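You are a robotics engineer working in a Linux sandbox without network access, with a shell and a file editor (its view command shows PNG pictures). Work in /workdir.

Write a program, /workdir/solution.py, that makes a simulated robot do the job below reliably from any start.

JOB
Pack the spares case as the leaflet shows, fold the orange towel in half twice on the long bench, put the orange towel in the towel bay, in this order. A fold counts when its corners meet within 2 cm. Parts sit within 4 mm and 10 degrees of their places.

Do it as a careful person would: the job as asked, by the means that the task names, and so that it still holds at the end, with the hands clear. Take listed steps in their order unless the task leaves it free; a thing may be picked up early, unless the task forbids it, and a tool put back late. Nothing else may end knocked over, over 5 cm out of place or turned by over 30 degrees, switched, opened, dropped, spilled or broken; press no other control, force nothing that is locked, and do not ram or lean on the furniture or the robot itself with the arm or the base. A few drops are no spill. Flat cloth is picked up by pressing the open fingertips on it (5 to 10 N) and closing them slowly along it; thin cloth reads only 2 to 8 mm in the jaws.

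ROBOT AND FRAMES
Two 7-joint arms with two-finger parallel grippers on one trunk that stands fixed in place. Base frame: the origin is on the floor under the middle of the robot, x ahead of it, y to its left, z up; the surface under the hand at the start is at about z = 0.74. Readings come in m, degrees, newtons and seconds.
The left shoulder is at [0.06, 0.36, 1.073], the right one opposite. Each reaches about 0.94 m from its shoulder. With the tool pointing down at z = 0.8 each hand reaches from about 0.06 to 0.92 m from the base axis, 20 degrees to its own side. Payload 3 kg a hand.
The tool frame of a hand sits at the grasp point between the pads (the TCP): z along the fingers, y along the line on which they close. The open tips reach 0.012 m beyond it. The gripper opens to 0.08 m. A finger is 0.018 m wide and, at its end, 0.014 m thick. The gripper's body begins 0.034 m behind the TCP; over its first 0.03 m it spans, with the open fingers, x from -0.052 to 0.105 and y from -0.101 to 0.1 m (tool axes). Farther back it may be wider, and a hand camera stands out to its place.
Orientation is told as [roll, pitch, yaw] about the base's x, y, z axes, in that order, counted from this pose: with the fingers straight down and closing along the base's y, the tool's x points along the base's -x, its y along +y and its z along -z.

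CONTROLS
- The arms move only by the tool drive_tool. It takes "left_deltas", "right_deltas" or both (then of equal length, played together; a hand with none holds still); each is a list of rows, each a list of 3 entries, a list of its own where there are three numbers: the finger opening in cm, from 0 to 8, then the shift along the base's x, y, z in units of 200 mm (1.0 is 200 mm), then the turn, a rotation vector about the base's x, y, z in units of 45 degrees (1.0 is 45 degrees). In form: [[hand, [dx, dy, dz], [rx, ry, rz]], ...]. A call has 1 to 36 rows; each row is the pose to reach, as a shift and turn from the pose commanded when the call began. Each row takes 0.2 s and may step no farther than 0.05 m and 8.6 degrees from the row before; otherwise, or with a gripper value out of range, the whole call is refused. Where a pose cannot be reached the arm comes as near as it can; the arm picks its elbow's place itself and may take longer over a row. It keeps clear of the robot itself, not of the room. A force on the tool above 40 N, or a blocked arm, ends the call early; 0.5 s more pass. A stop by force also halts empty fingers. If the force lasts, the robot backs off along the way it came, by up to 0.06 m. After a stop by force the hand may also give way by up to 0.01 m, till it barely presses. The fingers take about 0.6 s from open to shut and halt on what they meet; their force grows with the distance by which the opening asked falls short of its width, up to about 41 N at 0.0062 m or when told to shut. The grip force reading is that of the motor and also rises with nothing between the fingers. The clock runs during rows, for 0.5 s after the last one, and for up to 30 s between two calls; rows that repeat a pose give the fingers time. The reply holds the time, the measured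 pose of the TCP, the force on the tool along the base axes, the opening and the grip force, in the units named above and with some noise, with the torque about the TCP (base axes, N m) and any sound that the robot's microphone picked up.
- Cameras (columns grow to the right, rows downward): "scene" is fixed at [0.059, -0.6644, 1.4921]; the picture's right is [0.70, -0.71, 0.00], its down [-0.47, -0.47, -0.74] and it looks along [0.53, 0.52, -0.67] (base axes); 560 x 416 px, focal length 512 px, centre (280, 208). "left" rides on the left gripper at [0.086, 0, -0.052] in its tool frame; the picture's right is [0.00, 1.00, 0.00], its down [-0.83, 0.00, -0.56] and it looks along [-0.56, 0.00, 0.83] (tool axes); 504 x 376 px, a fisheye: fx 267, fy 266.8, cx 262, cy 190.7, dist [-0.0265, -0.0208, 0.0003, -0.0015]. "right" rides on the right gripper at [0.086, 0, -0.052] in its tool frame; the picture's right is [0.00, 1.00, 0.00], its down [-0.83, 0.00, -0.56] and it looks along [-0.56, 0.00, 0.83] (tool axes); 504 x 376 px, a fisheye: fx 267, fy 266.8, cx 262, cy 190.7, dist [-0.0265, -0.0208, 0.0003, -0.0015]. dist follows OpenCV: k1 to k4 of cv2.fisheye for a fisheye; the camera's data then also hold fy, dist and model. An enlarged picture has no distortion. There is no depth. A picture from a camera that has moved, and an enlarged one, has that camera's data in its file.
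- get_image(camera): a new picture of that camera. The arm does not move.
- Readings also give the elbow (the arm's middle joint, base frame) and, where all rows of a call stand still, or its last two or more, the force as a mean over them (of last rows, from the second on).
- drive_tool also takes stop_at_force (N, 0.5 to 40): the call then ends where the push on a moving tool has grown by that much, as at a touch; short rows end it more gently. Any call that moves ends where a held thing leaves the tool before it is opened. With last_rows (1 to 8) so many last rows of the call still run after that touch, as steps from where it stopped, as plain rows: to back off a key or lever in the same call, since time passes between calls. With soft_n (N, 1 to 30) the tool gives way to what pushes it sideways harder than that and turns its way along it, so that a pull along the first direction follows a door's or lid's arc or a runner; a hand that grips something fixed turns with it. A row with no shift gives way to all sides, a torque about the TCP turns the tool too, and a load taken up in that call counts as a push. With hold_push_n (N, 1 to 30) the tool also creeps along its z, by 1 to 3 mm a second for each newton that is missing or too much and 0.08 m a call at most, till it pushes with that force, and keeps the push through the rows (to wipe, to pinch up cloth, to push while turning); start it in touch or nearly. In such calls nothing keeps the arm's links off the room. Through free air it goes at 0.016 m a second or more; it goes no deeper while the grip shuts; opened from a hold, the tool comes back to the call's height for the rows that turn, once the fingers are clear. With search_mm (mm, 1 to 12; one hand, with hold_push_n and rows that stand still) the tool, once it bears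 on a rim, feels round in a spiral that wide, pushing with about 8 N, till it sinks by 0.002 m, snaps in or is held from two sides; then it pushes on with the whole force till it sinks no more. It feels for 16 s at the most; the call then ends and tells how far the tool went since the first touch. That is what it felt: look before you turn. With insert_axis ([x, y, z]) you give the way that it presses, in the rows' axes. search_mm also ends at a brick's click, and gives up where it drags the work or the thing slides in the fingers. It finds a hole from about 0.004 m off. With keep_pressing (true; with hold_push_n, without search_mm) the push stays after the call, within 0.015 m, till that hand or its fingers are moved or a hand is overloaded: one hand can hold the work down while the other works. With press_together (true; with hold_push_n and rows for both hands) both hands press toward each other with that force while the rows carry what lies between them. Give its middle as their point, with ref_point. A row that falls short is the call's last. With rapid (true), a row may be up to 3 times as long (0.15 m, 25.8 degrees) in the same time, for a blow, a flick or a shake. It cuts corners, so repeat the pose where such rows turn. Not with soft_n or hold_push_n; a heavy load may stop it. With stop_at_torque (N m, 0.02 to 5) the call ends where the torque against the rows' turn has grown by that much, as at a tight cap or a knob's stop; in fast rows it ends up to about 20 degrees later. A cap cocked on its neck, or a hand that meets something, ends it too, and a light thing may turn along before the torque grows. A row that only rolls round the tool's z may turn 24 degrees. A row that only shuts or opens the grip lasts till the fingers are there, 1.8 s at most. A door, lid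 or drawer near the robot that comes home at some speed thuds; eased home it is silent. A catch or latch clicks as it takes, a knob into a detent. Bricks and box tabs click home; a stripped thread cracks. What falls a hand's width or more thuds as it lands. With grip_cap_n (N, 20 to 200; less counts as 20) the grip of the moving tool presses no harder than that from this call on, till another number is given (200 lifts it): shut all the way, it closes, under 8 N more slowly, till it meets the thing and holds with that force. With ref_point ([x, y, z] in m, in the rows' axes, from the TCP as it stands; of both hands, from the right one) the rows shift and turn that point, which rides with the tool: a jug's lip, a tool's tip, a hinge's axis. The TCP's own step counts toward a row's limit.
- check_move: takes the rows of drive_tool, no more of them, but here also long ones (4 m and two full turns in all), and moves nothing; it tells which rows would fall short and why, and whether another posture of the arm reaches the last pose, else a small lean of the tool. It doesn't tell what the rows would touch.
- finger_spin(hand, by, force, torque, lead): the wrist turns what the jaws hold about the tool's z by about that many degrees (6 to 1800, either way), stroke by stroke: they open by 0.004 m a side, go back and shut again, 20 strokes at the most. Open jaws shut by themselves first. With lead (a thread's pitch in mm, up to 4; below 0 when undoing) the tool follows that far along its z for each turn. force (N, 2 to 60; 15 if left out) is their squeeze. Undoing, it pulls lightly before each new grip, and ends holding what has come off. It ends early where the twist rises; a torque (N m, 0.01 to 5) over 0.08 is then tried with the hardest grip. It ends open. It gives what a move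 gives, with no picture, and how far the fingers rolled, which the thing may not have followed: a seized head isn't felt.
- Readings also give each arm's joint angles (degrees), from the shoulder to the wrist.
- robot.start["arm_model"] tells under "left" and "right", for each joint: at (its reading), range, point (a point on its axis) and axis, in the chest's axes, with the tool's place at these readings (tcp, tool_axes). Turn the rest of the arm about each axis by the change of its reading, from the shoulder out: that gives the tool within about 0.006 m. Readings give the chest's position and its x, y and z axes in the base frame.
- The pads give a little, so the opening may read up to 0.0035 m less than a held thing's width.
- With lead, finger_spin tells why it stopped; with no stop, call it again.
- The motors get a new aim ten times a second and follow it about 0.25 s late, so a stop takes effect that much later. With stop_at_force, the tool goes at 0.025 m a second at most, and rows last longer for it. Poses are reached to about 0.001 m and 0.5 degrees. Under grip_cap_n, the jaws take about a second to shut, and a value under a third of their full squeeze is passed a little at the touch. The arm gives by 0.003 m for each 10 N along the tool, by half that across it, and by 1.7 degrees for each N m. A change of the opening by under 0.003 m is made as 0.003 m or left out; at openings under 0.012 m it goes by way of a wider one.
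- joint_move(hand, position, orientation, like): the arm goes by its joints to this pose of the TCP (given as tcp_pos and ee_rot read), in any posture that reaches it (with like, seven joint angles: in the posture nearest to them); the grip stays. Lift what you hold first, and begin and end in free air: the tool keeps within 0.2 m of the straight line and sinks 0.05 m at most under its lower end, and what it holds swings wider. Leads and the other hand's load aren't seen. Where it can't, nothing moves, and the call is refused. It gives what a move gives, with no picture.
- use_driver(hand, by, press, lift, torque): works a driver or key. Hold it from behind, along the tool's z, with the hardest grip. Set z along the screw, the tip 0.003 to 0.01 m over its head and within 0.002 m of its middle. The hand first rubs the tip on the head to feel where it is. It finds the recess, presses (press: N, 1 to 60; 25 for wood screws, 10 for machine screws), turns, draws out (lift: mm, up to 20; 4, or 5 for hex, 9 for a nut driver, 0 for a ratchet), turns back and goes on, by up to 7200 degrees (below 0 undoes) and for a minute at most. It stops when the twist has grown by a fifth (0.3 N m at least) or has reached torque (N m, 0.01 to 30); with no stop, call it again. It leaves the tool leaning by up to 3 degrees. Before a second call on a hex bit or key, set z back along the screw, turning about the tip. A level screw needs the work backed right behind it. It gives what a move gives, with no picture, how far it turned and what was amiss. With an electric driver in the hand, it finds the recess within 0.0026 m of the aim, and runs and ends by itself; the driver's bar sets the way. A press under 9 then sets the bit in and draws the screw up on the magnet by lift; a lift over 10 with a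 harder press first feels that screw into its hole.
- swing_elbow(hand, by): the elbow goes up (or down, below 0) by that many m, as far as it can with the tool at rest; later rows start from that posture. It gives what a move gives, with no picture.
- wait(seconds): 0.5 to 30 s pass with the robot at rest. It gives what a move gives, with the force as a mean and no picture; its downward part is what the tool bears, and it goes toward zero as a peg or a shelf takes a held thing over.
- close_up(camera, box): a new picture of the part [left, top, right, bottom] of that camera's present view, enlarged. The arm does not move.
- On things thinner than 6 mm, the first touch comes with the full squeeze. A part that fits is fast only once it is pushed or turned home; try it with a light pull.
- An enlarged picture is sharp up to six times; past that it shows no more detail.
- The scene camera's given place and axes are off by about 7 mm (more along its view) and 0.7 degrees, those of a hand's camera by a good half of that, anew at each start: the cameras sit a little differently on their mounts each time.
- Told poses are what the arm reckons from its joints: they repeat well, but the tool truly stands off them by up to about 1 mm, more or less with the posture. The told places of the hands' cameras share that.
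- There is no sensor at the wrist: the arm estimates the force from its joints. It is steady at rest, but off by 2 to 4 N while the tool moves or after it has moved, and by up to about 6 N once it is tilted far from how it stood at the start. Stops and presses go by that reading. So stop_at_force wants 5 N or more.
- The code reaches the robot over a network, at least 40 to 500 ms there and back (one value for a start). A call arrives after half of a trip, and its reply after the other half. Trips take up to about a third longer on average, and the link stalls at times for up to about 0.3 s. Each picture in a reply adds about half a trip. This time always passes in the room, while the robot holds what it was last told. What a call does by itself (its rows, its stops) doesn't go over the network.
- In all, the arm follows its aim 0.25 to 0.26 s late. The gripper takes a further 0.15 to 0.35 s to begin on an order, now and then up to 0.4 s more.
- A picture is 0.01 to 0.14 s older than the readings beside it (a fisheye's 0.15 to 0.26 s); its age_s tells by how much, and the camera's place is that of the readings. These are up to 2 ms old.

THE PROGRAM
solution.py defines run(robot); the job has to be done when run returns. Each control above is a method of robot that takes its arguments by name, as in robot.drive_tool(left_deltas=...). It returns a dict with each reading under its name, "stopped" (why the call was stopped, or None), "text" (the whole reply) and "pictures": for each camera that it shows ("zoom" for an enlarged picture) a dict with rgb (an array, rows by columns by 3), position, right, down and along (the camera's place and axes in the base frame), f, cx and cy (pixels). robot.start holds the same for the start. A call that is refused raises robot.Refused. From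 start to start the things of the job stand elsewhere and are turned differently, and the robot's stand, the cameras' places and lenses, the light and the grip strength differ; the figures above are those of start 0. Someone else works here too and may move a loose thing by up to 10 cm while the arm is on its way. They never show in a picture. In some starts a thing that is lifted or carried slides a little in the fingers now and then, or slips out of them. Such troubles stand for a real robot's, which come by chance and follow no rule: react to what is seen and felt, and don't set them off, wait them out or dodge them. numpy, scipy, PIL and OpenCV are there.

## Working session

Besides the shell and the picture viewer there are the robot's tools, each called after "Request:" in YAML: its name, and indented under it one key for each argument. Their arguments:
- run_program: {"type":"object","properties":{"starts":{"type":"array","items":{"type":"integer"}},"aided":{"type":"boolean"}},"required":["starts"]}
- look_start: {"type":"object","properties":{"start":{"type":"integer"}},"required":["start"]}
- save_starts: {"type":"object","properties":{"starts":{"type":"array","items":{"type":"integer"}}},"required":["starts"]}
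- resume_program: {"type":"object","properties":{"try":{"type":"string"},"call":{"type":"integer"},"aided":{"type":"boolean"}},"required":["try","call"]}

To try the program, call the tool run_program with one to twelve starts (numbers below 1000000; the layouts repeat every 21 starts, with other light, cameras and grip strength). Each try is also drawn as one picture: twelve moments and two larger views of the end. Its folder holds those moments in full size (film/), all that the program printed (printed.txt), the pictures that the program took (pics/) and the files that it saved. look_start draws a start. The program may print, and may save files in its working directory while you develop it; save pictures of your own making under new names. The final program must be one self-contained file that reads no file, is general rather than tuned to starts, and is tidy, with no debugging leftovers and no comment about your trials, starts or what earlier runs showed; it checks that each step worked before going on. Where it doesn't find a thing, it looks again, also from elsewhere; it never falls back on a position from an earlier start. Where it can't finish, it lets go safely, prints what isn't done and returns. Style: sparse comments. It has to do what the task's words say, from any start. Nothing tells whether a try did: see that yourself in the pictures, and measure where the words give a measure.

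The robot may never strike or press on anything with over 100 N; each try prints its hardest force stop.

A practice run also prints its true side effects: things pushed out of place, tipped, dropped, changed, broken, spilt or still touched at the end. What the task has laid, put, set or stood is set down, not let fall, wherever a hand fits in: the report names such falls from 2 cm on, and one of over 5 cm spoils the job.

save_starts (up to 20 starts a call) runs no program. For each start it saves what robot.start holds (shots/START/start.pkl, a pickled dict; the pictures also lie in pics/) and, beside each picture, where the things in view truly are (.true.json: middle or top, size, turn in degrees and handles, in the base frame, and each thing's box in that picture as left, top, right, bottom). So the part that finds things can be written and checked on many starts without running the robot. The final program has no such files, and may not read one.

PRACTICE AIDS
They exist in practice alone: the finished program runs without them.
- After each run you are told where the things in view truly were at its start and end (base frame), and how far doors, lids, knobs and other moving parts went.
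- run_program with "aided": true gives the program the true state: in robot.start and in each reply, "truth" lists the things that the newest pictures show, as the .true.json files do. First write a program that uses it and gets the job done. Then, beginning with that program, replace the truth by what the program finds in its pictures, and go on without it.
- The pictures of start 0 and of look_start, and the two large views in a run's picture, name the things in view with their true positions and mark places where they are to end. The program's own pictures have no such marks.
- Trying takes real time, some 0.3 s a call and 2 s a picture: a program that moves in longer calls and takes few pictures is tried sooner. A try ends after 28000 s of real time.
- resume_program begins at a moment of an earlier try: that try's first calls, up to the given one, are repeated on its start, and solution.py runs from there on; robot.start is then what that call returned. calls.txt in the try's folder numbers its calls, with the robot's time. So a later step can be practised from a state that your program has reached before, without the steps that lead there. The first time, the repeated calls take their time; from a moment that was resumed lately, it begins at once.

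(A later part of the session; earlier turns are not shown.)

```bash
cd /workdir; cat src/50_planning.py
```

```text
# ---------------------------------------------------------------- planning how to move a part

def hand_skin():
    """Points on the shut gripper, and the way each of them goes as it opens."""
    points, ways = [], []
    for k, (low, high) in enumerate(hand_boxes(0)):
        spacing = 0.006 if k < 4 else 0.011 if k in (4, 6, 7, 8) else 0.02
        grid = np.array(list(itertools.product(*[np.linspace(a, b, int((b - a) / spacing) + 2) for a, b in zip(low, high)])))
        grid = grid[(grid == high).any(1) | (grid == low)[:, :2].any(1)]
        points.append(grid)
        ways.append(np.tile([0, 0.5 * np.sign(low[1] + high[1]) * (k < 4), 0], (len(grid), 1)))
    return np.float32(np.concatenate(points)), np.float32(np.concatenate(ways))


class Terrain:
    """The height of all that is on the bench but one part, with a narrow and with a wide margin round it."""
    CELL, CORNER, SIZE = 0.001, np.array([0.0, -1.0]), (1800, 1300)
    SKIN, WAYS = hand_skin()

    def __init__(self, site, without):
        height = np.full(self.SIZE, BENCH, np.float32)

        def paint(points):
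            cells = np.int32((points[:, :2] - self.CORNER) / self.CELL)
            cv2.fillConvexPoly(height, cv2.convexHull(cells), float(points[:, 2].max()))

        paint(site.board.corners(BOARD_TOP))
        paint(site.case.corners(RIM))
        paint(site.case.world(box_corners([-0.094, -0.171, FOAM], [0.094, -0.011, FOAM])))
        paint(site.case.world(box_corners([-0.093, -0.006, FLOOR], [0.093, 0.171, FLOOR])))
        pieces = [part.world(shape.rings[i:i + 2].reshape(-1, 3)) for shape, part in site.parts.items()
                  if shape is not without for i in range(len(shape.materials))]
        pieces.append(site.towel + 0.055 * UP)
        if site.leaflet:
            pieces += [site.leaflet.world(box_corners([-0.225, -0.11 + 0.134 * t, 0], [0.225, 0.11, BENCH + 0.03 + 0.265 * t]))
                       for t in np.linspace(0, 1, 10)]
        for piece in sorted(pieces, key=lambda piece: piece[:, 2].max()):
            paint(piece)
        self.heights = np.dstack([cv2.dilate(height, cv2.getStructuringElement(cv2.MORPH_ELLIPSE, (size, size)))
                                  for size in (3, 11)])

    def headroom(self, points):
        cells = np.int32((points[..., :2] - np.float32(self.CORNER)) / self.CELL)
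        under = self.heights[cells[..., 1].clip(0, self.SIZE[0] - 1), cells[..., 0].clip(0, self.SIZE[1] - 1)]
        return (points[..., 2:] - under).min(-2)

    def clearance(self, p, R, openings):
        """For stacks of poses: how far the hand could sink, with the narrow and with the wide margin."""
        points = self.SKIN + np.float32(openings).reshape(-1, 1, 1) * self.WAYS
        return self.headroom(points @ np.float32(R).transpose(0, 2, 1) + np.float32(p)[:, None])

    def cost(self, hand, p, R, openings, lenient=False):
        """For stacks of poses that the hand comes down to: a cost, infinite where it cannot."""
        load = np.maximum(strain(hand, p, R, 0.202), strain(hand, p * [1, 1, 0] + SAFE * UP, R, 0.202))
        cost = np.where((load < 0.85 + 0.1 * lenient) & (R[:, 2, 2] < -0.3), np.maximum(load - 0.45, 0) ** 2 * 3, np.inf)
        for chunk in np.array_split(np.nonzero(cost < np.inf)[0], len(p) // 500 + 1):
            narrow, wide = self.clearance(p[chunk], R[chunk], openings[chunk]).T
            cost[chunk] += np.where(narrow > 0.0015 - 0.003 * lenient, 0.3 * ramp(wide, 0.003, 0)
                                    + 0.25 * ramp(narrow, 0.006, 0.0015) + ramp(narrow, 0.0015, -0.0015), np.inf)
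        return cost


class Holds:
    """Ways to hold a shape: poses of the tool in its frame, the widths there and all over, and a cost for each."""

    def __init__(self, p, R, width, girth, cost):
        self.p, self.R, self.width, self.girth, self.cost = p, R, width, girth, cost

    def __getitem__(self, which):
        return Holds(self.p[which], self.R[which], self.width[which], self.girth[which], self.cost[which])

    def above_bench(self, shape, axes):
        """Which holds keep the hand off the bench while the shape rests on it in some axes."""
        corners = np.concatenate([box_corners(*box) for box in hand_boxes(0.03)])
        lowest = self.p @ axes[2] + (axes[2] @ self.R @ corners.T).min(1)
        return lowest > 0.0015 - shape.depth(axes)

    def poses(self, centres, axes):
        """The tool's poses for each hold (rows) with the part in each of some poses."""
        return centres + np.einsum("mij,nj->nmi", axes, self.p), axes @ self.R[:, None]

    def costs(self, hand, terrain, centres, axes, play, lenient=False):
        p, R = self.poses(centres, axes)
        openings = np.repeat(self.girth + 2 * play, len(axes))
        return terrain.cost(hand, p.reshape(-1, 3), R.reshape(-1, 3, 3), openings, lenient).reshape(p.shape[:2])


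def find_holds(shape, pitches, asides):
    """The holds at some angles to the shape's axis, with the TCP on the axis or some way back from it."""
    yaw, pitch, level, aside = np.array(list(itertools.product(
        [0] if shape.round else [0, 90], pitches, np.arange(0.008, shape.height + 0.009, 0.002) - shape.height / 2, asides))).T
    R = np.array([tool(*angles) for angles in zip(yaw, pitch)])
    p = level[:, None] * UP - aside[:, None] * unit(R[..., 2] * [1, 1, 0])
    widths = 2 * (shape.widths[0] + shape.widths[1] * (yaw[:, None] > 0))
    girth = widths.max(1)
    if not shape.round:  # The mouthpiece's flange gives way down to its tube.
        widths[:] = widths[:, :1]
    x, _, z = np.moveaxis((shape.levels[:, None] * UP - p[:, None]) @ R, -1, 0)
    depth = np.min([0.009 - np.abs(x), TIP - z, z + 0.008], axis=0)
    width = (widths * (depth > -0.001)).max(1)
    touch = ramp(depth, 0.0005, 0.005) * (widths > width[:, None] - 0.0012)
    grip = np.minimum(touch.sum(1) * shape.height / len(shape.levels), 0.009)
    lever = np.abs(touch @ shape.levels) / (touch.sum(1) + 1e-6) * np.abs(np.sin(np.radians(pitch)))
    clear = hand_gaps(p, R, 0.08, shape.skin)[:, 4:].min(1) > 0.005
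    grip = grip * clear * (width > 0.008) * (width > 0.5 * girth)
    slant = np.abs(pitch) * (np.abs(pitches).min() == 0)
    cost = 0.6 * (1 - grip / grip.max()) + 4 * lever + 8 * aside + 0.008 * slant + 0.3 * (yaw > 0)
    holds = Holds(p, R, width, girth, cost + 0.3 * (width < 0.75 * widths.max(1)))
    return holds[grip > 0.25 * grip.max()]


def turns(shape):
    """The turns about its axis that leave a shape as it is."""
    return np.array([spin(yaw) for yaw in range(0, 360, 15 if shape.round else 180)])


def levelled(part):
    """The part with its y axis level, if it is round."""
    if not part.shape.round:
        return part.axes
    y = unit(np.cross(UP, part.axis)) if 3 < part.tilt() < 177 else unit(np.cross(part.axis, [1, 0, 0]))
    return np.c_[np.cross(y, part.axis), y, part.axis]


class Goals:
    """Poses in which a part may be let go, with a cost for each."""

    def __init__(self, centres, axes, cost, in_case):
        self.centres, self.axes = np.repeat(centres, len(axes), axis=0), np.tile(axes, (len(centres), 1, 1))
        self.cost, self.in_case, self.play = np.repeat(cost, len(axes)), in_case, 0.003 if in_case else 0.007

    def costs(self, hand, terrain, holds, lenient=False):
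        return self.cost + holds.costs(hand, terrain, self.centres, self.axes, self.play, lenient)


def pocket_goals(site, shape):
    """In the pocket, or a little short of its floor where the fingers have no room."""
    seat, short = site.seat(shape), np.array([0, 0.003, 0.006, 0.008])
    return Goals(seat.centre + short[:, None] * UP, seat.axes @ turns(shape), 30 * short, True)


def bench_goals(site, shape, postures):
    """On free spots of the bench that the right hand reaches well."""
    spots = site.spots(0.02)
    others = np.concatenate([site.towel] + [part.skin() for other, part in site.parts.items() if other is not shape])
    room = np.minimum(site.room(spots), norm(spots[:, None, :2] - others[::3, :2]).min(1))
    load = strain("right", spots + 0.04 * UP, np.tile(tool(45), (len(spots), 1, 1)))
    cost = 8 * np.maximum(0.075 - room, 0) + np.maximum(load - 0.4, 0) + 0.2 * norm(spots - at(site.board.centre, BENCH))
    chosen = []
    for i in np.argsort(cost):
        if room[i] > 0.035 and len(chosen) < 8 and all(norm(spots[i] - spots[k]) > 0.06 for k in chosen):
            chosen.append(i)
    axes = np.array([spin(yaw) @ R for yaw in range(0, 360, 20) for R in postures])
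    return Goals(spots[chosen] + shape.depth(axes[0]) * UP, axes, cost[chosen], False)


class Move:
    """A hand, its hold on a part, its pose at the pick, and where the part is to go."""

    def __init__(self, cost, hand, hold, pose, goals, goal):
        self.cost, self.hand, self.hold, self.pose, self.goals, self.goal = cost, hand, hold, pose, goals, goal


def best_move(hand, terrain, part, holds, goals, shunned):
    """The cheapest way for a hand to take a part to one of some goals, or None."""
    axes = levelled(part) @ turns(part.shape)
    p, R = holds.poses(part.centre, axes)
    picks = holds.cost[:, None] + holds.costs(hand, terrain, part.centre, axes, PLAY) + 0.4 * np.abs(R[..., 2, 1])
    for other in shunned:
        picks += 0.5 * (norm(p - other[0]) < 0.008) * (norm(R - other[1]).max(-1) < 0.4)
    best = None
    for i in np.argsort(picks.min(1))[:60]:
        if not picks[i].min() + goals.cost.min() < (best.cost if best else np.inf):
            break
        q, S = (stack[0] for stack in holds[[i]].poses(goals.centres, goals.axes))
        total = (picks[i][:, None] + goals.costs(hand, terrain, holds[[i]])
                 + 0.0005 * angle(R[i, :, None, :, 0], S[:, :, 0]))
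        j, k = np.unravel_index(total.argmin(), total.shape)
        if total[j, k] < (best.cost if best else np.inf):
            best = Move(total[j, k], hand, holds[[i]], (p[i, j], R[i, j]), goals, (q[k], S[k]))
    return best


def plan_move(site, terrain, part, shunned):
    """Into the pocket if one move does it; else upright on the bench; else lying there, ready to be set upright."""
    shape, tilt = part.shape, part.tilt()
    standing, lying = [np.eye(3)], [lean(side) @ spin(0 if shape.round else 90) for side in (90, -90)]

    def holds_for(postures, pitches, asides):
        holds = find_holds(shape, pitches, asides)
        return holds[np.any([holds.above_bench(shape, axes) for axes in postures], axis=0)]

    def options():
        righting = holds_for(standing, (55, 62, 70, -35, -40), np.arange(0, 0.0115, 0.0016))
        if tilt < 50:
            yield 0, ["right"], holds_for(standing, (0, 12, -12, 24, -24, 35), [0]), pocket_goals(site, shape)
            yield 1, SIDE, holds_for(standing, (0, 15, -15, 30, -30, 45), [0]), bench_goals(site, shape, standing)
            return
        if tilt < 125:
            yield 0, SIDE, righting, bench_goals(site, shape, standing)
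        goals = bench_goals(site, shape, lying)
        ready = righting[np.any([righting.above_bench(shape, axes) for axes in lying], axis=0)]
        ready = ready[np.argsort(ready.cost)[:16]]
        goals.cost += np.min([ready.costs(hand, terrain, goals.centres, goals.axes, PLAY) for hand in SIDE], axis=(0, 1))
        pitches = (90, -90, 75, -75, 105, -105) if tilt < 125 else (145, 140, -125, -120)
        yield 1.5, SIDE, holds_for(lying, pitches, np.arange(0, 0.009, 0.002)), goals

    best, least = None, np.inf
    for penalty, hands, holds, goals in options():
        for move in filter(None, [best_move(hand, terrain, part, holds, goals, shunned) for hand in hands]):
            if move.cost + penalty < least:
                best, least = move, move.cost + penalty
        if least < 1.25:
            break
    return best
```

```bash
cd /workdir; cat src/00_core.py
```

```text
"""Pack the spares case, fold the orange towel twice and lay it in the towel bay."""
import itertools

import cv2
import numpy as np
from scipy import ndimage
from scipy.optimize import least_squares, minimize
from scipy.spatial.transform import Rotation

BENCH = 0.74
UP = np.array([0.0, 0.0, 1.0])
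DOWNWARD = np.diag([-1.0, 1.0, -1.0])
SIDE = {"left": 1, "right": -1}
OTHER = {"left": "right", "right": "left"}
SHOULDER = {hand: np.array([0.06, 0.36 * side, 1.073]) for hand, side in SIDE.items()}
LENS, SIGHT = np.array([0.086, 0.0, -0.052]), np.array([-0.56, 0.0, 0.83])
TIP = 0.012
SAFE, TALLEST = 0.9, 0.825
ORIGIN = np.zeros(3), np.eye(3)
PLAY = 0.0045


class Trouble(Exception):
    """A step did not come off."""


# ---------------------------------------------------------------- geometry

def unit(v):
    v = np.asarray(v, float)
    return v / (np.linalg.norm(v, axis=-1, keepdims=True) + 1e-12)


def norm(v):
    return np.linalg.norm(v, axis=-1)


def wrap(degrees):
    return (degrees + 180.0) % 360.0 - 180.0


def turn(vector):
    return Rotation.from_rotvec(vector).as_matrix()


def spin(degrees):
    c, s = np.cos(np.radians(degrees)), np.sin(np.radians(degrees))
    return np.array([[c, -s, 0], [s, c, 0], [0, 0, 1.0]])


def lean(degrees):
    c, s = np.cos(np.radians(degrees)), np.sin(np.radians(degrees))
    return np.array([[c, 0, s], [0, 1.0, 0], [-s, 0, c]])


def tool(yaw, pitch=0.0):
    """Tool axes; a positive pitch raises the camera's side."""
    return spin(yaw) @ lean(pitch) @ DOWNWARD


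def heading(v):
    return np.degrees(np.arctan2(v[1], v[0]))


def bearing(degrees):
    return spin(degrees)[:, 0]


def at(xy, z):
    return np.array([xy[0], xy[1], z], float)


def angle(a, b):
    return np.degrees(np.arccos(np.clip(np.sum(unit(a) * unit(b), -1), -1, 1)))


def swing(a, b):
    """The rotation vector of the shortest turn from direction a to b."""
    axis = np.cross(a, b)
    if norm(axis) < 1e-9:
        axis = np.cross(a, [0.6, 0.8, 0.0])
    return unit(axis) * np.radians(angle(a, b))


def turn_between(Ra, Rb):
    return Rotation.from_matrix(Rb @ Ra.T).as_rotvec()


def yaw_and_tilt(R):
    tilt = swing(-UP, R[:, 2])
    return heading(-(turn(-tilt) @ R)[:, 0]), tilt


# ---------------------------------------------------------------- pictures

class View:
    """A picture with the place of its camera."""

    def __init__(self, data, mount=np.zeros(6)):
        self.data = data
        self.rgb = np.ascontiguousarray(data["rgb"])
        self.shape = self.rgb.shape[:2]
        self.focal = np.array([data["f"], data.get("fy", data["f"])], float)
        self.centre = np.array([data["cx"], data["cy"]], float) - 0.5
        self.dist = data["dist"] if data.get("model") == "fisheye" else None
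        u, _, vt = np.linalg.svd(np.array([data["right"], data["down"], data["along"]], float).T)
        self.told = np.array(data["position"], float), u @ vt
        self.hidden = np.zeros(self.shape, bool)
        self.maps = {}
        self.remount(mount)

    def remount(self, mount):
        position, axes = self.told
        self.eye = position + axes @ mount[:3]
        self.axes = axes @ turn(mount[3:])

    def project(self, points):
        c = (np.asarray(points) - self.eye) @ self.axes
        if self.dist is None:
            return self.centre + self.focal * c[..., :2] / np.maximum(c[..., 2:], 1e-3)
        r = np.hypot(c[..., 0], c[..., 1]) + 1e-12
        t = np.minimum(np.arctan2(r, c[..., 2]), 1.4)
        bent = t * (1 + sum(k * t ** (2 * i + 2) for i, k in enumerate(self.dist)))
        return self.centre + self.focal * c[..., :2] * (bent / r)[..., None]

    def on_plane(self, z):
        """For an enlarged picture: the points at a height that its pixels show."""
        u, v = np.meshgrid(np.arange(self.shape[1]), np.arange(self.shape[0]))
        rays = np.dstack([(np.dstack([u, v]) - self.centre) / self.focal, np.ones(self.shape)]) @ self.axes.T
        return self.eye + rays * (z - self.eye[2]) / np.minimum(rays[..., 2:], -0.05)

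    def inside(self, pixels, border=0):
        return ((pixels >= border) & (pixels <= np.array(self.shape[::-1]) - 1 - border)).all(-1)

    def sample(self, image, pixels):
        flat = np.float32(pixels).reshape(-1, pixels.shape[-2], 2)
        got = cv2.remap(image, flat, None, cv2.INTER_LINEAR)
        return got.reshape(pixels.shape[:-1] + image.shape[2:])

    def colour(self):
        if "colour" not in self.maps:
            self.maps["colour"] = cv2.GaussianBlur(np.float32(self.rgb), (0, 0), 0.8) / 255
        return self.maps["colour"]

    def tone(self):
        """Log ratios of red and of blue to green, and log brightness."""
        if "tone" not in self.maps:
            r, g, b = cv2.split(np.log(self.colour() + 0.02))
            self.maps["tone"] = cv2.merge([r - g, b - g, (r + g + b) / 3])
        return self.maps["tone"]

    def cover(self, *hulls):
        """The pixels within the convex hulls of sets of points."""
        mask = np.zeros(self.shape, np.uint8)
        for points in hulls:
            if ((points - self.eye) @ self.axes[:, 2]).min() > 0.005:
                cv2.fillConvexPoly(mask, cv2.convexHull(np.int32(self.project(points).clip(-9e3, 9e3))), 1)
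        return mask > 0

    def sees(self, pixels, border=2):
        return self.inside(pixels, border) & (self.sample(self.hidden.view(np.uint8), pixels) == 0)


# ---------------------------------------------------------------- the arms

def box_corners(low, high):
    return np.array(list(itertools.product(*zip(low, high))))


def hand_boxes(opening):
    """The gripper as boxes (low corner, high corner) in the tool frame; the four of the fingers come first."""
    g = opening / 2
    return np.array([
        [[-0.009, g, -0.012], [0.009, g + 0.0155, TIP]],
        [[-0.009, -g - 0.0155, -0.012], [0.009, -g, TIP]],
        [[-0.011, g + 0.004, -0.036], [0.011, g + 0.027, -0.010]],
        [[-0.011, -g - 0.027, -0.036], [0.011, -g - 0.004, -0.010]],
        [[-0.021, -0.103, -0.070], [0.021, 0.103, -0.034]],
        [[-0.032, -0.105, -0.130], [0.032, 0.105, -0.065]],
        [[-0.052, -0.018, -0.086], [-0.020, 0.018, -0.044]],
        [[0.076, -0.016, -0.087], [0.101, 0.016, -0.054]],
        [[0.076, -0.016, -0.087], [0.113, 0.016, -0.068]],
        [[0.020, -0.008, -0.102], [0.085, 0.008, -0.070]],
        [[-0.050, -0.050, -0.290], [0.050, 0.050, -0.110]],
        [[-0.066, -0.090, -0.160], [0.066, 0.090, -0.115]],
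    ])


def hand_gaps(p, R, opening, points):
    """For stacks of poses: how far each box of the hand is from the nearest of some points."""
    points = points[norm(points - p.mean(0)) < 0.32 + norm(p - p.mean(0)).max()]
    boxes = hand_boxes(opening)
    if not len(points):
        return np.ones((len(p), len(boxes)))
    local = np.float32((points - p[:, None]) @ R)
    gaps = []
    for low, high in np.float32(boxes):
        x, y, z = (np.maximum(low[k] - local[..., k], local[..., k] - high[k]) for k in range(3))
        outside = np.sqrt(np.maximum(x, 0) ** 2 + np.maximum(y, 0) ** 2 + np.maximum(z, 0) ** 2)
        gaps.append((outside + np.minimum(np.maximum(np.maximum(x, y), z), 0)).min(1))
    return np.array(gaps).T


def hide_hand(view):
    p, R = view.tool
    g = view.opening / 2
    pad = box_corners([-0.0095, g - 0.0007, -0.007], [0.0095, g + 0.0157, TIP])
    link = np.r_[box_corners([-0.01, g + 0.007, -0.007], [0.01, g + 0.017, -0.005]),
                 box_corners([-0.012, g + 0.017, -0.026], [0.012, g + 0.028, -0.021])]
    root = box_corners([-0.012, g + 0.011, -0.04], [0.012, g + 0.028, -0.021])
    body = [box_corners([-0.025, y, -0.06], [0.024, y + 0.03, -0.033]) for y in np.arange(-0.105, 0.1, 0.03)]
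    pieces = [piece * [1, side, 1] for piece in (pad, link, root) for side in (1, -1)] + body
    view.hidden = view.cover(*[piece @ R.T + p for piece in pieces])


def posture(hand, p, R):
    """Wrist, elbow and joints 5 to 7 of an arm with its elbow up, for stacks of tool poses."""
    shoulder = SHOULDER[hand]
    upper, fore = 0.3266, 0.3928
    z = R[..., 2]
    flange = p - 0.207 * z
    out = unit((flange - shoulder) * [1, 1, 0])
    offset = unit(np.cross(z, np.cross(out, UP)))
    for _ in range(8):
        wrist = flange - 0.088 * offset
        span = norm(wrist - shoulder)
        line = unit(wrist - shoulder)
        across = unit(np.cross(UP, line))
        over = np.cross(line, across)
        s = np.clip(span, 0.1, upper + fore - 1e-3)
        a = np.arccos((upper ** 2 + s ** 2 - fore ** 2) / (2 * upper * s))[..., None]
        b = np.arccos((fore ** 2 + s ** 2 - upper ** 2) / (2 * fore * s))[..., None] + 0.2116
        forearm = np.cos(b) * line - np.sin(b) * over
        offset = unit(offset + unit(forearm - np.sum(forearm * z, -1, keepdims=True) * z))
    elbow = shoulder + upper * (np.cos(a) * line + np.sin(a) * over)
    hinge = np.cross(offset, z)
    q7 = np.degrees(np.arctan2(np.sum(offset * R[..., 1], -1), -np.sum(offset * R[..., 0], -1)))
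    return wrist, elbow, span, angle(hinge, across), angle(forearm, z), wrap(SIDE[hand] * -q7 + 45) - 45


def strain(hand, p, R, nearest=0.3):
    """How awkward tool poses are for an arm: 0 is easy, 1 and more is out of reach."""
    _, _, span, q5, q6, q7 = posture(hand, p, R)
    return np.max([(span - 0.62) / 0.09, 1 + (nearest - span) / 0.1, (q5 - 45) / 70, (25 - q6) / 35, (q6 - 115) / 40,
                   (np.abs(q7 + 45) - 115) / 42, 0 * span], axis=0)


def arms_apart(left, right):
    """The room between the forearms and wrists of the two arms at their tool poses."""
    t = np.linspace(0, 1, 7)[:, None]
    links = []
    for hand, (p, R) in zip(SIDE, (left, right)):
        wrist, elbow = posture(hand, p, R)[:2]
        links.append(np.r_[elbow + t * (wrist - elbow), p - (0.14 + 0.12 * t) * R[:, 2]])
    return norm(links[0][:, None] - links[1]).min() - 0.11


def leaning(hand, p, R, degrees):
    """Tool axes with the fingers leaning away from the shoulder, which stretches the reach."""
    axis = np.cross(unit((p - SHOULDER[hand]) * [1, 1, 0]), UP)
    return turn(np.radians(degrees) * axis) @ R


def eased(hand, p, R, limit=0.7):
    """The tool's axes, leaning no more than the reach calls for."""
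    leans = np.array(sorted(range(-24, 40, 3), key=abs))
    options = leaning(hand, p, R, leans[:, None])
    load = strain(hand, np.tile(p, (len(options), 1)), options)
    return options[np.argmin(np.maximum(load, limit) + 0.003 * np.abs(leans))]


def viewpoint(hand, eye, target, yaw):
    """The easiest tool pose, turned little from a yaw, with the camera at an eye and facing a target; and its cost."""
    yaws = np.arange(0, 360, 15)
    R = np.array([turn(swing(tool(y) @ SIGHT, target - eye)) @ tool(y) for y in yaws])
    p = eye - R @ LENS
    cost = np.maximum(strain(hand, p, R), 0.5) + 0.001 * np.abs(wrap(yaws - yaw)) + 0.004 * angle(R[..., 2], -UP)
    return (p[cost.argmin()], R[cost.argmin()]), cost.min()


def route(hand, start, end, t):
    """Poses at the fractions t of the way between two, turning so that the wrist stays within its range."""
    (yaw0, tilt0), (yaw1, tilt1) = yaw_and_tilt(start[1]), yaw_and_tilt(end[1])
    middle0, middle1 = (heading(p - SHOULDER[hand]) - 45 * SIDE[hand] for p in (start[0], end[0]))
    sweep = wrap(yaw1 - middle1) - wrap(yaw0 - middle0) + wrap(middle1 - middle0)
    if abs(sweep) > 335:
        sweep = wrap(sweep)
    t = np.asarray(t)[:, None]
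    R = turn(tilt0 + t * (tilt1 - tilt0)) @ turn(np.radians(yaw0 + t * sweep) * UP) @ DOWNWARD
    return start[0] + t * (end[0] - start[0]), R


def rows_needed(hand, start, end):
    _, R = route(hand, start, end, np.linspace(0, 1, 13))
    turning = np.degrees(norm(Rotation.from_matrix(R[1:] @ R[:-1].transpose(0, 2, 1)).as_rotvec())).max() * 12
    return max(norm(end[0] - start[0]) / 0.048, turning / 8.2)


class Rig:
    """The robot's controls in terms of poses in the base frame."""

    def __init__(self, robot):
        self.robot = robot
        self.now = robot.start
        self.asked = {hand: 0.08 for hand in SIDE}
        self.mount = {hand: np.zeros(6) for hand in SIDE}
        self.lens = {}
        for hand in SIDE:
            data = robot.start["pictures"][hand]
            p, R = self.pose(hand)
            local = {key: R.T @ data[key] for key in ("right", "down", "along")}
            self.lens[hand] = View({**data, **local, "position": R.T @ (data["position"] - p)})

    def pose(self, hand):
        R = Rotation.from_euler("xyz", self.now[hand + "_ee_rot"], degrees=True).as_matrix() @ DOWNWARD
        return np.array(self.now[hand + "_tcp_pos"], float), R

    def opening(self, hand):
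        return self.now[hand + "_opening"]

    def wait(self, seconds):
        self.now = self.robot.wait(seconds=seconds)

    def drive(self, rows, **options):
        """Play rows of (position, axes, opening) for one or both hands; returns why they were stopped, if they were."""
        count = len(next(iter(rows.values())))
        for first in range(0, count, 36):
            deltas = {}
            for hand, poses in rows.items():
                p0, R0 = poses[first - 1][:2] if first else self.pose(hand)
                deltas[hand + "_deltas"] = [
                    [float(np.clip(g * 100, 0, 8)), ((p - p0) / 0.2).tolist(),
                     (np.degrees(turn_between(R0, R)) / 45).tolist()] for p, R, g in poses[first:first + 36]]
                self.asked[hand] = poses[first:first + 36][-1][2]
            self.now = self.robot.drive_tool(**deltas, **options)
            if self.now["stopped"] or "out of reach" in self.now["text"]:
                return self.now["stopped"] or "out of reach"
        return None

    def move_both(self, stops, grip=None, pace=1.0, rest=0, **options):
        """Move hands through as many stops each, in step."""
        rows = {hand: [] for hand in stops}
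        paths = [[self.pose(hand), *stops[hand]] for hand in stops]
        for legs in zip(*[list(zip(path, path[1:])) for path in paths]):
            count = int(max(rows_needed(hand, *leg) for hand, leg in zip(stops, legs)) / pace) + 1
            for hand, leg in zip(stops, legs):
                g = self.asked[hand] if grip is None else grip
                rows[hand] += [(p, R, g) for p, R in zip(*route(hand, *leg, np.arange(1, count + 1) / count))]
        return self.drive({hand: poses + poses[-1:] * rest for hand, poses in rows.items()}, **options)

    def move(self, hand, *stops, **options):
        return self.move_both({hand: stops}, **options)

    def go(self, stops, **options):
        """Like move_both, for free air: a move that is cut short is an error."""
        stopped = self.move_both(stops, **options)
        if stopped:
            raise Trouble(f"a move was cut short ({stopped})")

    def over(self, hand, height=SAFE):
        p, R = self.pose(hand)
        return at(p, max(p[2], height)), R

    def park(self, *hands):
        """Take empty hands up and out to their sides, with the elbows up."""
        homes = {hand: (np.array([0.4, 0.63 * SIDE[hand], 1.05]), tool(0)) for hand in hands}
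        away = [hand for hand in hands if self.miss(hand, *homes[hand]) > 0.02]
        if away and self.move_both({hand: [self.over(hand), homes[hand]] for hand in away}):
            for hand in away:
                self.move(hand, self.over(hand))
                self.move(hand, homes[hand])
        for hand in away:
            like = self.robot.start[hand + "_joint angles"]
            bent = np.abs(np.subtract(self.now[hand + "_joint angles"], like))[[0, 2, 4]].max() > 65
            if bent or self.miss(hand, *homes[hand]) > 0.02:
                try:
                    self.now = self.robot.joint_move(hand=hand, position=homes[hand][0].tolist(),
                                                     orientation=[0, 0, 0], like=list(like))
                except self.robot.Refused as refusal:
                    raise Trouble(f"the {hand} arm cannot be parked ({refusal})")

    def set_grip(self, hands, openings, **options):
        return self.drive({hand: [(*self.pose(hand), g) for g in openings] for hand in hands}, **options)

    def miss(self, hand, p, R):
        """How far the hand is from a pose, in m, with a degree counted as a millimetre."""
        p0, R0 = self.pose(hand)
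        return max(norm(p - p0), np.degrees(norm(turn_between(R0, R))) / 1000)

    def face(self, hand, eye, target, yaw=None):
        """Bring an empty hand's camera to an eye, or as near as the arm reaches."""
        pose, _ = viewpoint(hand, eye, target, yaw_and_tilt(self.pose(hand)[1])[0] if yaw is None else yaw)
        stopped = self.move(hand, self.over(hand), pose, grip=0.08, rest=2)
        if stopped == "out of reach":
            self.wait(0.5)
        elif stopped:
            raise Trouble(f"a move was cut short ({stopped})")

    def look(self, hand, centre=None, radius=None):
        """A picture from a hand's camera: the whole of it, or enlarged about a point."""
        p, R = self.pose(hand)
        if centre is None:
            data = self.robot.get_image(camera=hand)["pictures"][hand]
        else:
            lens = self.lens[hand]
            local = R.T @ (centre - p)
            half = int(np.clip(lens.focal[0] * np.arctan(radius / norm(local - lens.eye)), 42, 150))
            u, v = np.clip(lens.project(local), half, np.array(lens.shape[::-1]) - half).astype(int).tolist()
            data = self.robot.close_up(camera=hand, box=[u - half, v - half, u + half, v + half])["pictures"]["zoom"]
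        view = View(data, self.mount[hand])
        view.hand, view.tool, view.opening = hand, (p, R), self.opening(hand)
        hide_hand(view)
        return view
```

```bash
cd /workdir; cat src/20_shapes.py src/10_edges.py
```

```text
# ---------------------------------------------------------------- the parts

MATERIALS = ["blue", "orange", "green", "pink", "red", "teal", "brass", "purple", "black", "white", "steel", "hole"]


class Shape:
    """A part turned from a profile of (height, radius, stretch along x, material up to the next row), in mm."""

    def __init__(self, name, pocket, key, profile):
        self.name = name
        self.pocket = np.array(pocket) / 1000
        self.key = key
        self.materials = [row[3] for row in profile[:-1]]
        self.z, self.r, self.stretch = np.array([row[:3] for row in profile], float).T / 1000
        self.height = self.z.max()
        self.z -= self.height / 2
        self.radius = (self.r + self.stretch).max()
        self.round = not self.stretch.any()
        self.rings = np.array([self.ring(i, np.radians(np.arange(7.5, 360, 15))) for i in range(len(self.z))])
        self.levels = np.linspace(-self.height / 2, self.height / 2, 140)
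        rising = self.z + 1e-9 * np.arange(len(self.z))
        self.widths = [np.interp(self.levels.clip(rising[0] + 1e-5, rising[-1] - 1e-5), rising, w)
                       for w in (self.r, self.stretch)]
        self.skin = np.concatenate([self.level_ring(z) for z in np.linspace(-0.5, 0.5, int(self.height / 0.006) + 2)
                                    * self.height] + [self.rings[self.r.argmax(), ::2], [[0, 0, self.height / 2]]])
        self.dots, self.normals, self.kinds = self.surface()

    def ring(self, i, t):
        c = np.cos(t)
        return np.c_[np.sign(c) * self.stretch[i] + self.r[i] * c, self.r[i] * np.sin(t), np.full(len(t), self.z[i])]

    def width_at(self, z):
        return [np.interp(z, self.levels, w) for w in self.widths]

    def depth(self, axes):
        """How far the shape reaches below its middle in some axes."""
        return -(self.rings.reshape(-1, 3) @ axes[2]).min()

    def level_ring(self, z):
        r, stretch = self.width_at(z)
        t = np.radians(np.arange(15, 360, 30))
        return np.c_[np.sign(np.cos(t)) * stretch + r * np.cos(t), r * np.sin(t), np.full(len(t), z)]

    def holds(self, points, margin=0.0):
        r, stretch = self.width_at(points[..., 2])
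        off = np.hypot(np.maximum(np.abs(points[..., 0]) - stretch, 0), points[..., 1])
        return (np.abs(points[..., 2]) < self.height / 2 + margin) & (off < r + margin)

    def facing(self, i, t, eye):
        """Positive where the band above row i faces the eye."""
        dz, dr, ds = (w[i + 1] - w[i] for w in (self.z, self.r, self.stretch))
        normals = np.c_[np.cos(t) * dz, np.sin(t) * dz, -dr - np.abs(np.cos(t)) * ds]
        return np.sum(unit(normals) * unit(eye - self.ring(i, t)), 1)

    def outline(self, eye):
        """Points and tangents of the edges that show from an eye, all in the part's own frame."""
        points, tangents = [], []
        fine = np.radians(np.arange(1.0, 362, 2))
        for i, material in enumerate(self.materials):
            if material == "lug":
                break
            length = self.z[i + 1] - self.z[i]
            if length > 0.002:
                front = self.facing(i, fine, eye) > 0
                t = fine[:-1][front[1:] != front[:-1]] + np.radians(1)
                count = int(length / 0.0015)
                for a, b in zip(self.ring(i, t), self.ring(i + 1, t)):
                    points.append(a + (b - a) * (np.arange(count)[:, None] + 0.5) / count)
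                    tangents.append(np.tile(unit(b - a), (count, 1)))
        for i in range(1, len(self.materials)):
            below, above = self.materials[i - 1:i + 1]
            if below == "lug":
                break
            count = int(np.pi * self.r[i] / 0.003) * 4
            t = (np.arange(count) + 0.5) * 2 * np.pi / count
            ring, along = self.ring(i, t), np.c_[-np.sin(t), np.cos(t), 0 * t]
            if self.stretch[i]:
                side = np.tile(np.linspace(-0.9, 0.9, 10) * self.stretch[i], 2)
                t = np.r_[t, np.repeat([np.pi / 2, -np.pi / 2], 10)]
                ring = np.r_[ring, np.c_[side, self.r[i] * np.sin(t[count:]), np.full(20, self.z[i])]]
                along = np.r_[along, np.tile([1.0, 0, 0], (20, 1))]
            lower, upper = self.facing(i - 1, t, eye) > 0, self.facing(i, t, eye) > 0
            shown = (lower != upper) | (lower & (below != above) & (above != "lug"))
            points.append(ring[shown])
            tangents.append(along[shown])
        points, tangents = np.concatenate(points), np.concatenate(tangents)
        ray = points[:, None] + unit(eye - points)[:, None] * np.arange(0.001, 0.06, 0.0015)[:, None]
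        free = ~self.holds(ray, -0.0003).any(1)
        return points[free], tangents[free]

    def surface(self):
        """Sample points with their normals (as long as the area they stand for) and their materials."""
        spacing = np.sqrt(self.radius * (self.height + self.radius)) / 6.5
        points, normals, kinds = [], [], []
        for i, material in enumerate(self.materials):
            dz, dr, ds = (w[i + 1] - w[i] for w in (self.z, self.r, self.stretch))
            rows = max(round(np.hypot(dz, dr) / spacing), 1)
            for row, share in enumerate((np.arange(rows) + 0.5) / rows):
                r, stretch = self.r[i] + share * dr, self.stretch[i] + share * ds
                count = max(round((2 * np.pi * r + 4 * stretch) / spacing), 3)
                t = (np.arange(count) + row / 2) * 2 * np.pi / count
                points.append(np.c_[(r + stretch) * np.cos(t), r * np.sin(t), np.full(count, self.z[i] + share * dz)])
                normals.append(np.c_[dz * r * np.cos(t), dz * (r + stretch) * np.sin(t),
                                     np.full(count, -dr * (r + stretch / 2))] * 2 * np.pi / count / rows)
                kinds += [self.key if material == "lug" else material] * count
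                if material == "lug" and dz:
                    normals[-1] *= np.abs(np.cos(t))[:, None] > 0.7
        return np.concatenate(points), np.concatenate(normals), np.array([MATERIALS.index(kind) for kind in kinds])


def turned(*rows):
    return [(z, r, 0, material) for z, r, material in rows]


# The leaflet's steps 2 to 4, with each part's pocket in the case's frame (x, y, half width; mm).
STEPS = [[
    Shape("line spool", (60, -41, 22.2), "blue", turned(
        (0, 0, "hole"), (0, 8.9, "blue"), (0, 20.5, "blue"), (3.6, 20.5, "blue"), (3.6, 17.9, "white"), (22.3, 17.9, "blue"),
        (22.3, 20.5, "blue"), (26, 20.5, "blue"), (26, 8.9, "hole"), (26, 0, None))),
    Shape("seal pot", (0, -41, 17), "orange", turned(
        (0, 0, "white"), (0, 15.3, "white"), (30.9, 15.3, "orange"), (40, 15.4, "orange"), (40, 0, None))),
    Shape("grease pot", (-62, -41, 21), "green", turned(
        (0, 0, "white"), (0, 19.3, "white"), (23, 19.3, "green"), (32, 19.4, "green"), (32, 0, None))),
], [
    Shape("mouthpiece", (-58, -97, 9.5), "pink", [
        (0, 0, 6.8, "hole"), (0, 5, 6.8, "pink"), (0, 8.2, 6.8, "pink"), (20, 8.2, 6.8, "pink"),
        (28.3, 11.5, 13.3, "pink"), (29.5, 11.5, 13.3, "lug"), (29.5, 3, 18, "lug"), (39, 3, 18, "lug"), (39, 0, 18, None)]),
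    Shape("marker beacon", (62, -97, 12.5), "red", turned(
        (0, 0, "black"), (0, 10.9, "black"), (36.7, 10.9, "steel"), (43.8, 11.5, "steel"), (45, 9.9, "red"), (54, 10, "red"),
        (58.8, 8.4, "red"), (61.4, 5, "red"), (62.2, 0, None))),
    Shape("defog bottle", (6, -97, 15.3), "teal", turned(
        (0, 0, "teal"), (0, 12, "teal"), (1.7, 13.8, "teal"), (45.3, 13.8, "teal"), (54.7, 8.2, "white"),
        (69, 8.3, "white"), (69, 0, None))),
], [
    Shape("valve insert", (25, -145, 12.6), "brass", turned(
        (0, 0, "hole"), (0, 4.5, "brass"), (0, 9.6, "brass"), (1.2, 11.1, "brass"), (24, 11.1, "brass"), (24, 8.5, "black"),
        (24, 6.5, "brass"), (24, 4.4, "hole"), (24, 0, None))),
    Shape("valve stopper", (-25, -145, 12.6), "black", turned(
        (0, 0, "black"), (0, 9.6, "black"), (1.5, 10.9, "black"), (15.8, 10.9, "black"), (15.8, 14.6, "black"),
        (29.2, 14.6, "black"), (30, 13.6, "black"), (30, 0, None))),
    Shape("inflator nipple", (68, -145, 9.2), "steel", turned(
        (0, 0, "steel"), (0, 5, "steel"), (9, 5, "steel"), (9, 7.7, "steel"), (27.5, 7.7, "steel"), (29, 4.4, "steel"),
        (43, 4.2, "steel"), (43, 1.8, "hole"), (43, 0, None))),
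    Shape("torch battery", (-68, -145, 10.5), "purple", turned(
        (0, 0, "hole"), (0, 6, "purple"), (0, 9, "purple"), (64.5, 9, "purple"), (64.5, 5.5, "hole"),
        (64.5, 0, None))),
]]
SHAPES = [shape for step in STEPS for shape in step]


class Part:
    """A shape at a pose: its middle and its axes, and the height below which it is hidden."""

    def __init__(self, shape, centre, axes, sunk=0.0):
        self.shape, self.centre, self.axes, self.sunk = shape, np.array(centre, float), axes, sunk
        self.axis = axes[:, 2]
        self.support = 0.0

    def world(self, points):
        return points @ self.axes.T + self.centre

    def local(self, points):
        return (points - self.centre) @ self.axes

    def skin(self):
        return self.world(self.shape.skin)

    def bottom(self):
        return self.centre[2] - self.shape.depth(self.axes)

    def tilt(self):
        return angle(self.axis, UP)

    def moved(self, x):
        return Part(self.shape, self.centre + x[:3], turn(x[3:6]) @ self.axes, self.sunk)

    def outline(self, eye):
        points, tangents = self.shape.outline(self.local(eye))
        shown = self.world(points)[:, 2] > self.sunk
        return points[shown], tangents[shown]

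    def carried(self, source, target):
        """The part after the frame that holds it has gone from one pose to another."""
        change = target[1] @ source[1].T
        return Part(self.shape, target[0] + change @ (self.centre - source[0]), change @ self.axes)


def snap_part(part, views, reaches, prior):
    """Fit a part, with a little leeway in its proportions, to the edges in views; prior(part) gives further residuals."""
    def outline(x, view):
        return *part.moved(x).outline(view.eye), norm(view.eye - part.centre)

    def project(x, view, points):
        girth = 1 + x[6] + x[7] * points[:, 2] / part.shape.height
        return view.project(part.moved(x).world(points * np.c_[girth, girth, np.full(len(girth), 1 + x[8])]))

    def held_back(x):
        return np.r_[x[:3] / 0.02, x[3:6] / 0.5, x[6:] / [0.006, 0.006, 0.003], prior(part.moved(x))]

    x, support = snap(np.zeros(9), views, outline, project, reaches, held_back)
    found = part.moved(x)
    found.support = mean_support(support)
    return found
# ---------------------------------------------------------------- fitting outlines to edges

def find_edges(view, image, pixels, normals, reach, signed):
    """For outline points: how far along its normal the nearest strong edge lies (px), and how clear it is (0 to 1)."""
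    step = max(reach / 8, 0.7)
    offsets = np.arange(-9, 10) * step
    sideways = normals[:, ::-1] * [1, -1]
    spots = pixels[:, None] + offsets[:, None] * normals[:, None]
    profile = sum(view.sample(image, spots + k * step * sideways[:, None]) for k in (-1, 0, 1)) / 3
    change = profile[:, 2:] - profile[:, :-2]
    if signed:
        strength = np.maximum(change, 0)
    else:
        strength = norm(change) / (0.12 + 0.5 * (profile[:, 2:] + profile[:, :-2]).mean(-1))
    strength = strength * view.sees(spots)[:, 1:-1]
    rank = strength ** 0.7 * np.exp(-0.5 * (offsets[1:-1] / (7 * step)) ** 2)
    peak = (strength[:, 1:-1] >= strength[:, :-2]) & (strength[:, 1:-1] >= strength[:, 2:])
    best = (rank[:, 1:-1] * peak).argmax(1) + 1
    rows = np.arange(len(best))
    before, top, after = (strength[rows, best + k] for k in (-1, 0, 1))
    shift = np.clip(0.5 * (before - after) / np.minimum(before - 2 * top + after, -1e-6), -0.5, 0.5)
    clear = np.clip((top - 0.02) / (0.06 if signed else 0.16), 0, 1) * peak[rows, best - 1]
    return offsets[best + 1] + shift * step, clear


def snap(x, views, outline, project, reaches, prior, feature=None):
    """Refine parameters until a model's outline lies on the pictures' edges.

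    outline(x, view) gives model points and their tangents, project(x, view, points) their pixels, and prior(x)
    residuals in standard deviations. Reaches are in m. Also returns, per view, the share of the outline
    that found its edge and the number of points in sight.
    """
    x = np.array(x, float)
    support = []
    for reach in reaches:
        matches = []
        for view in views:
            points, tangents, distance = outline(x, view)
            pixels = project(x, view, points)
            seen = view.sees(pixels, 4) if len(pixels) else np.zeros(0, bool)
            if seen.sum() < 4:
                continue
            points, pixels = points[seen], pixels[seen]
            normals = unit(project(x, view, points + 1e-4 * tangents[seen]) - pixels)[:, ::-1] * [1, -1]
            scale = view.focal[0] / distance
            image = feature(view) if feature else view.colour()
            gap, clear = find_edges(view, image, pixels, normals, reach * scale, feature is not None)
            matches.append((view, points, normals, np.sum(pixels * normals, 1) + gap, clear,
                            max(reach * scale / 3, 1.0), max(0.0007 * scale, 1.3)))
        if not matches:
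            return x, []

        def residuals(x):
            return np.concatenate([(np.sum(project(x, view, points) * normals, 1) - goal) / soft
                                   for view, points, normals, goal, _, soft, _ in matches])

        clear = np.concatenate([match[4] for match in matches])
        for _ in range(3):
            r, p = residuals(x), prior(x)
            steps = np.eye(len(x)) * 1e-5
            J = np.array([residuals(x + e) - r for e in steps]).T / 1e-5
            P = np.array([prior(x + e) - p for e in steps]).T / 1e-5
            w = 0.3 * clear / (1 + r ** 2) ** 1.5
            x -= np.linalg.solve(J.T @ (J * w[:, None]) + P.T @ P + 1e-3 * np.eye(len(x)), J.T @ (w * r) + P.T @ p)
        support = [(np.mean(clear * (np.abs(np.sum(project(x, view, points) * normals, 1) - goal) < near)), len(goal))
                   for view, points, normals, goal, clear, _, near in matches]
    return x, support


def mean_support(support):
    return sum(share * count for share, count in support) / max(sum(count for _, count in support), 1)


def rounded_box(half_x, half_y, radius, spacing):
    """Points and tangents, anticlockwise, round a rectangle with rounded corners."""
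    points, tangents = [], []
    for k, corner in enumerate(np.array([[1, 1], [-1, 1], [-1, -1], [1, -1]]) * [half_x - radius, half_y - radius]):
        count = max(int(1.57 * radius / spacing), 2)
        t = (k + (np.arange(count) + 0.5) / count) * np.pi / 2
        points += list(corner + radius * np.c_[np.cos(t), np.sin(t)])
        tangents += list(np.c_[-np.sin(t), np.cos(t)])
        out, along = bearing(90 * k + 90)[:2], bearing(90 * k + 180)[:2]
        length = 2 * ((half_y if k % 2 else half_x) - radius)
        count = int(length / spacing)
        points += [corner + radius * out + along * length * (i + 0.5) / count for i in range(count)]
        tangents += [along] * count
    return np.pad(points, ((0, 0), (0, 1))), np.pad(tangents, ((0, 0), (0, 1)))
```

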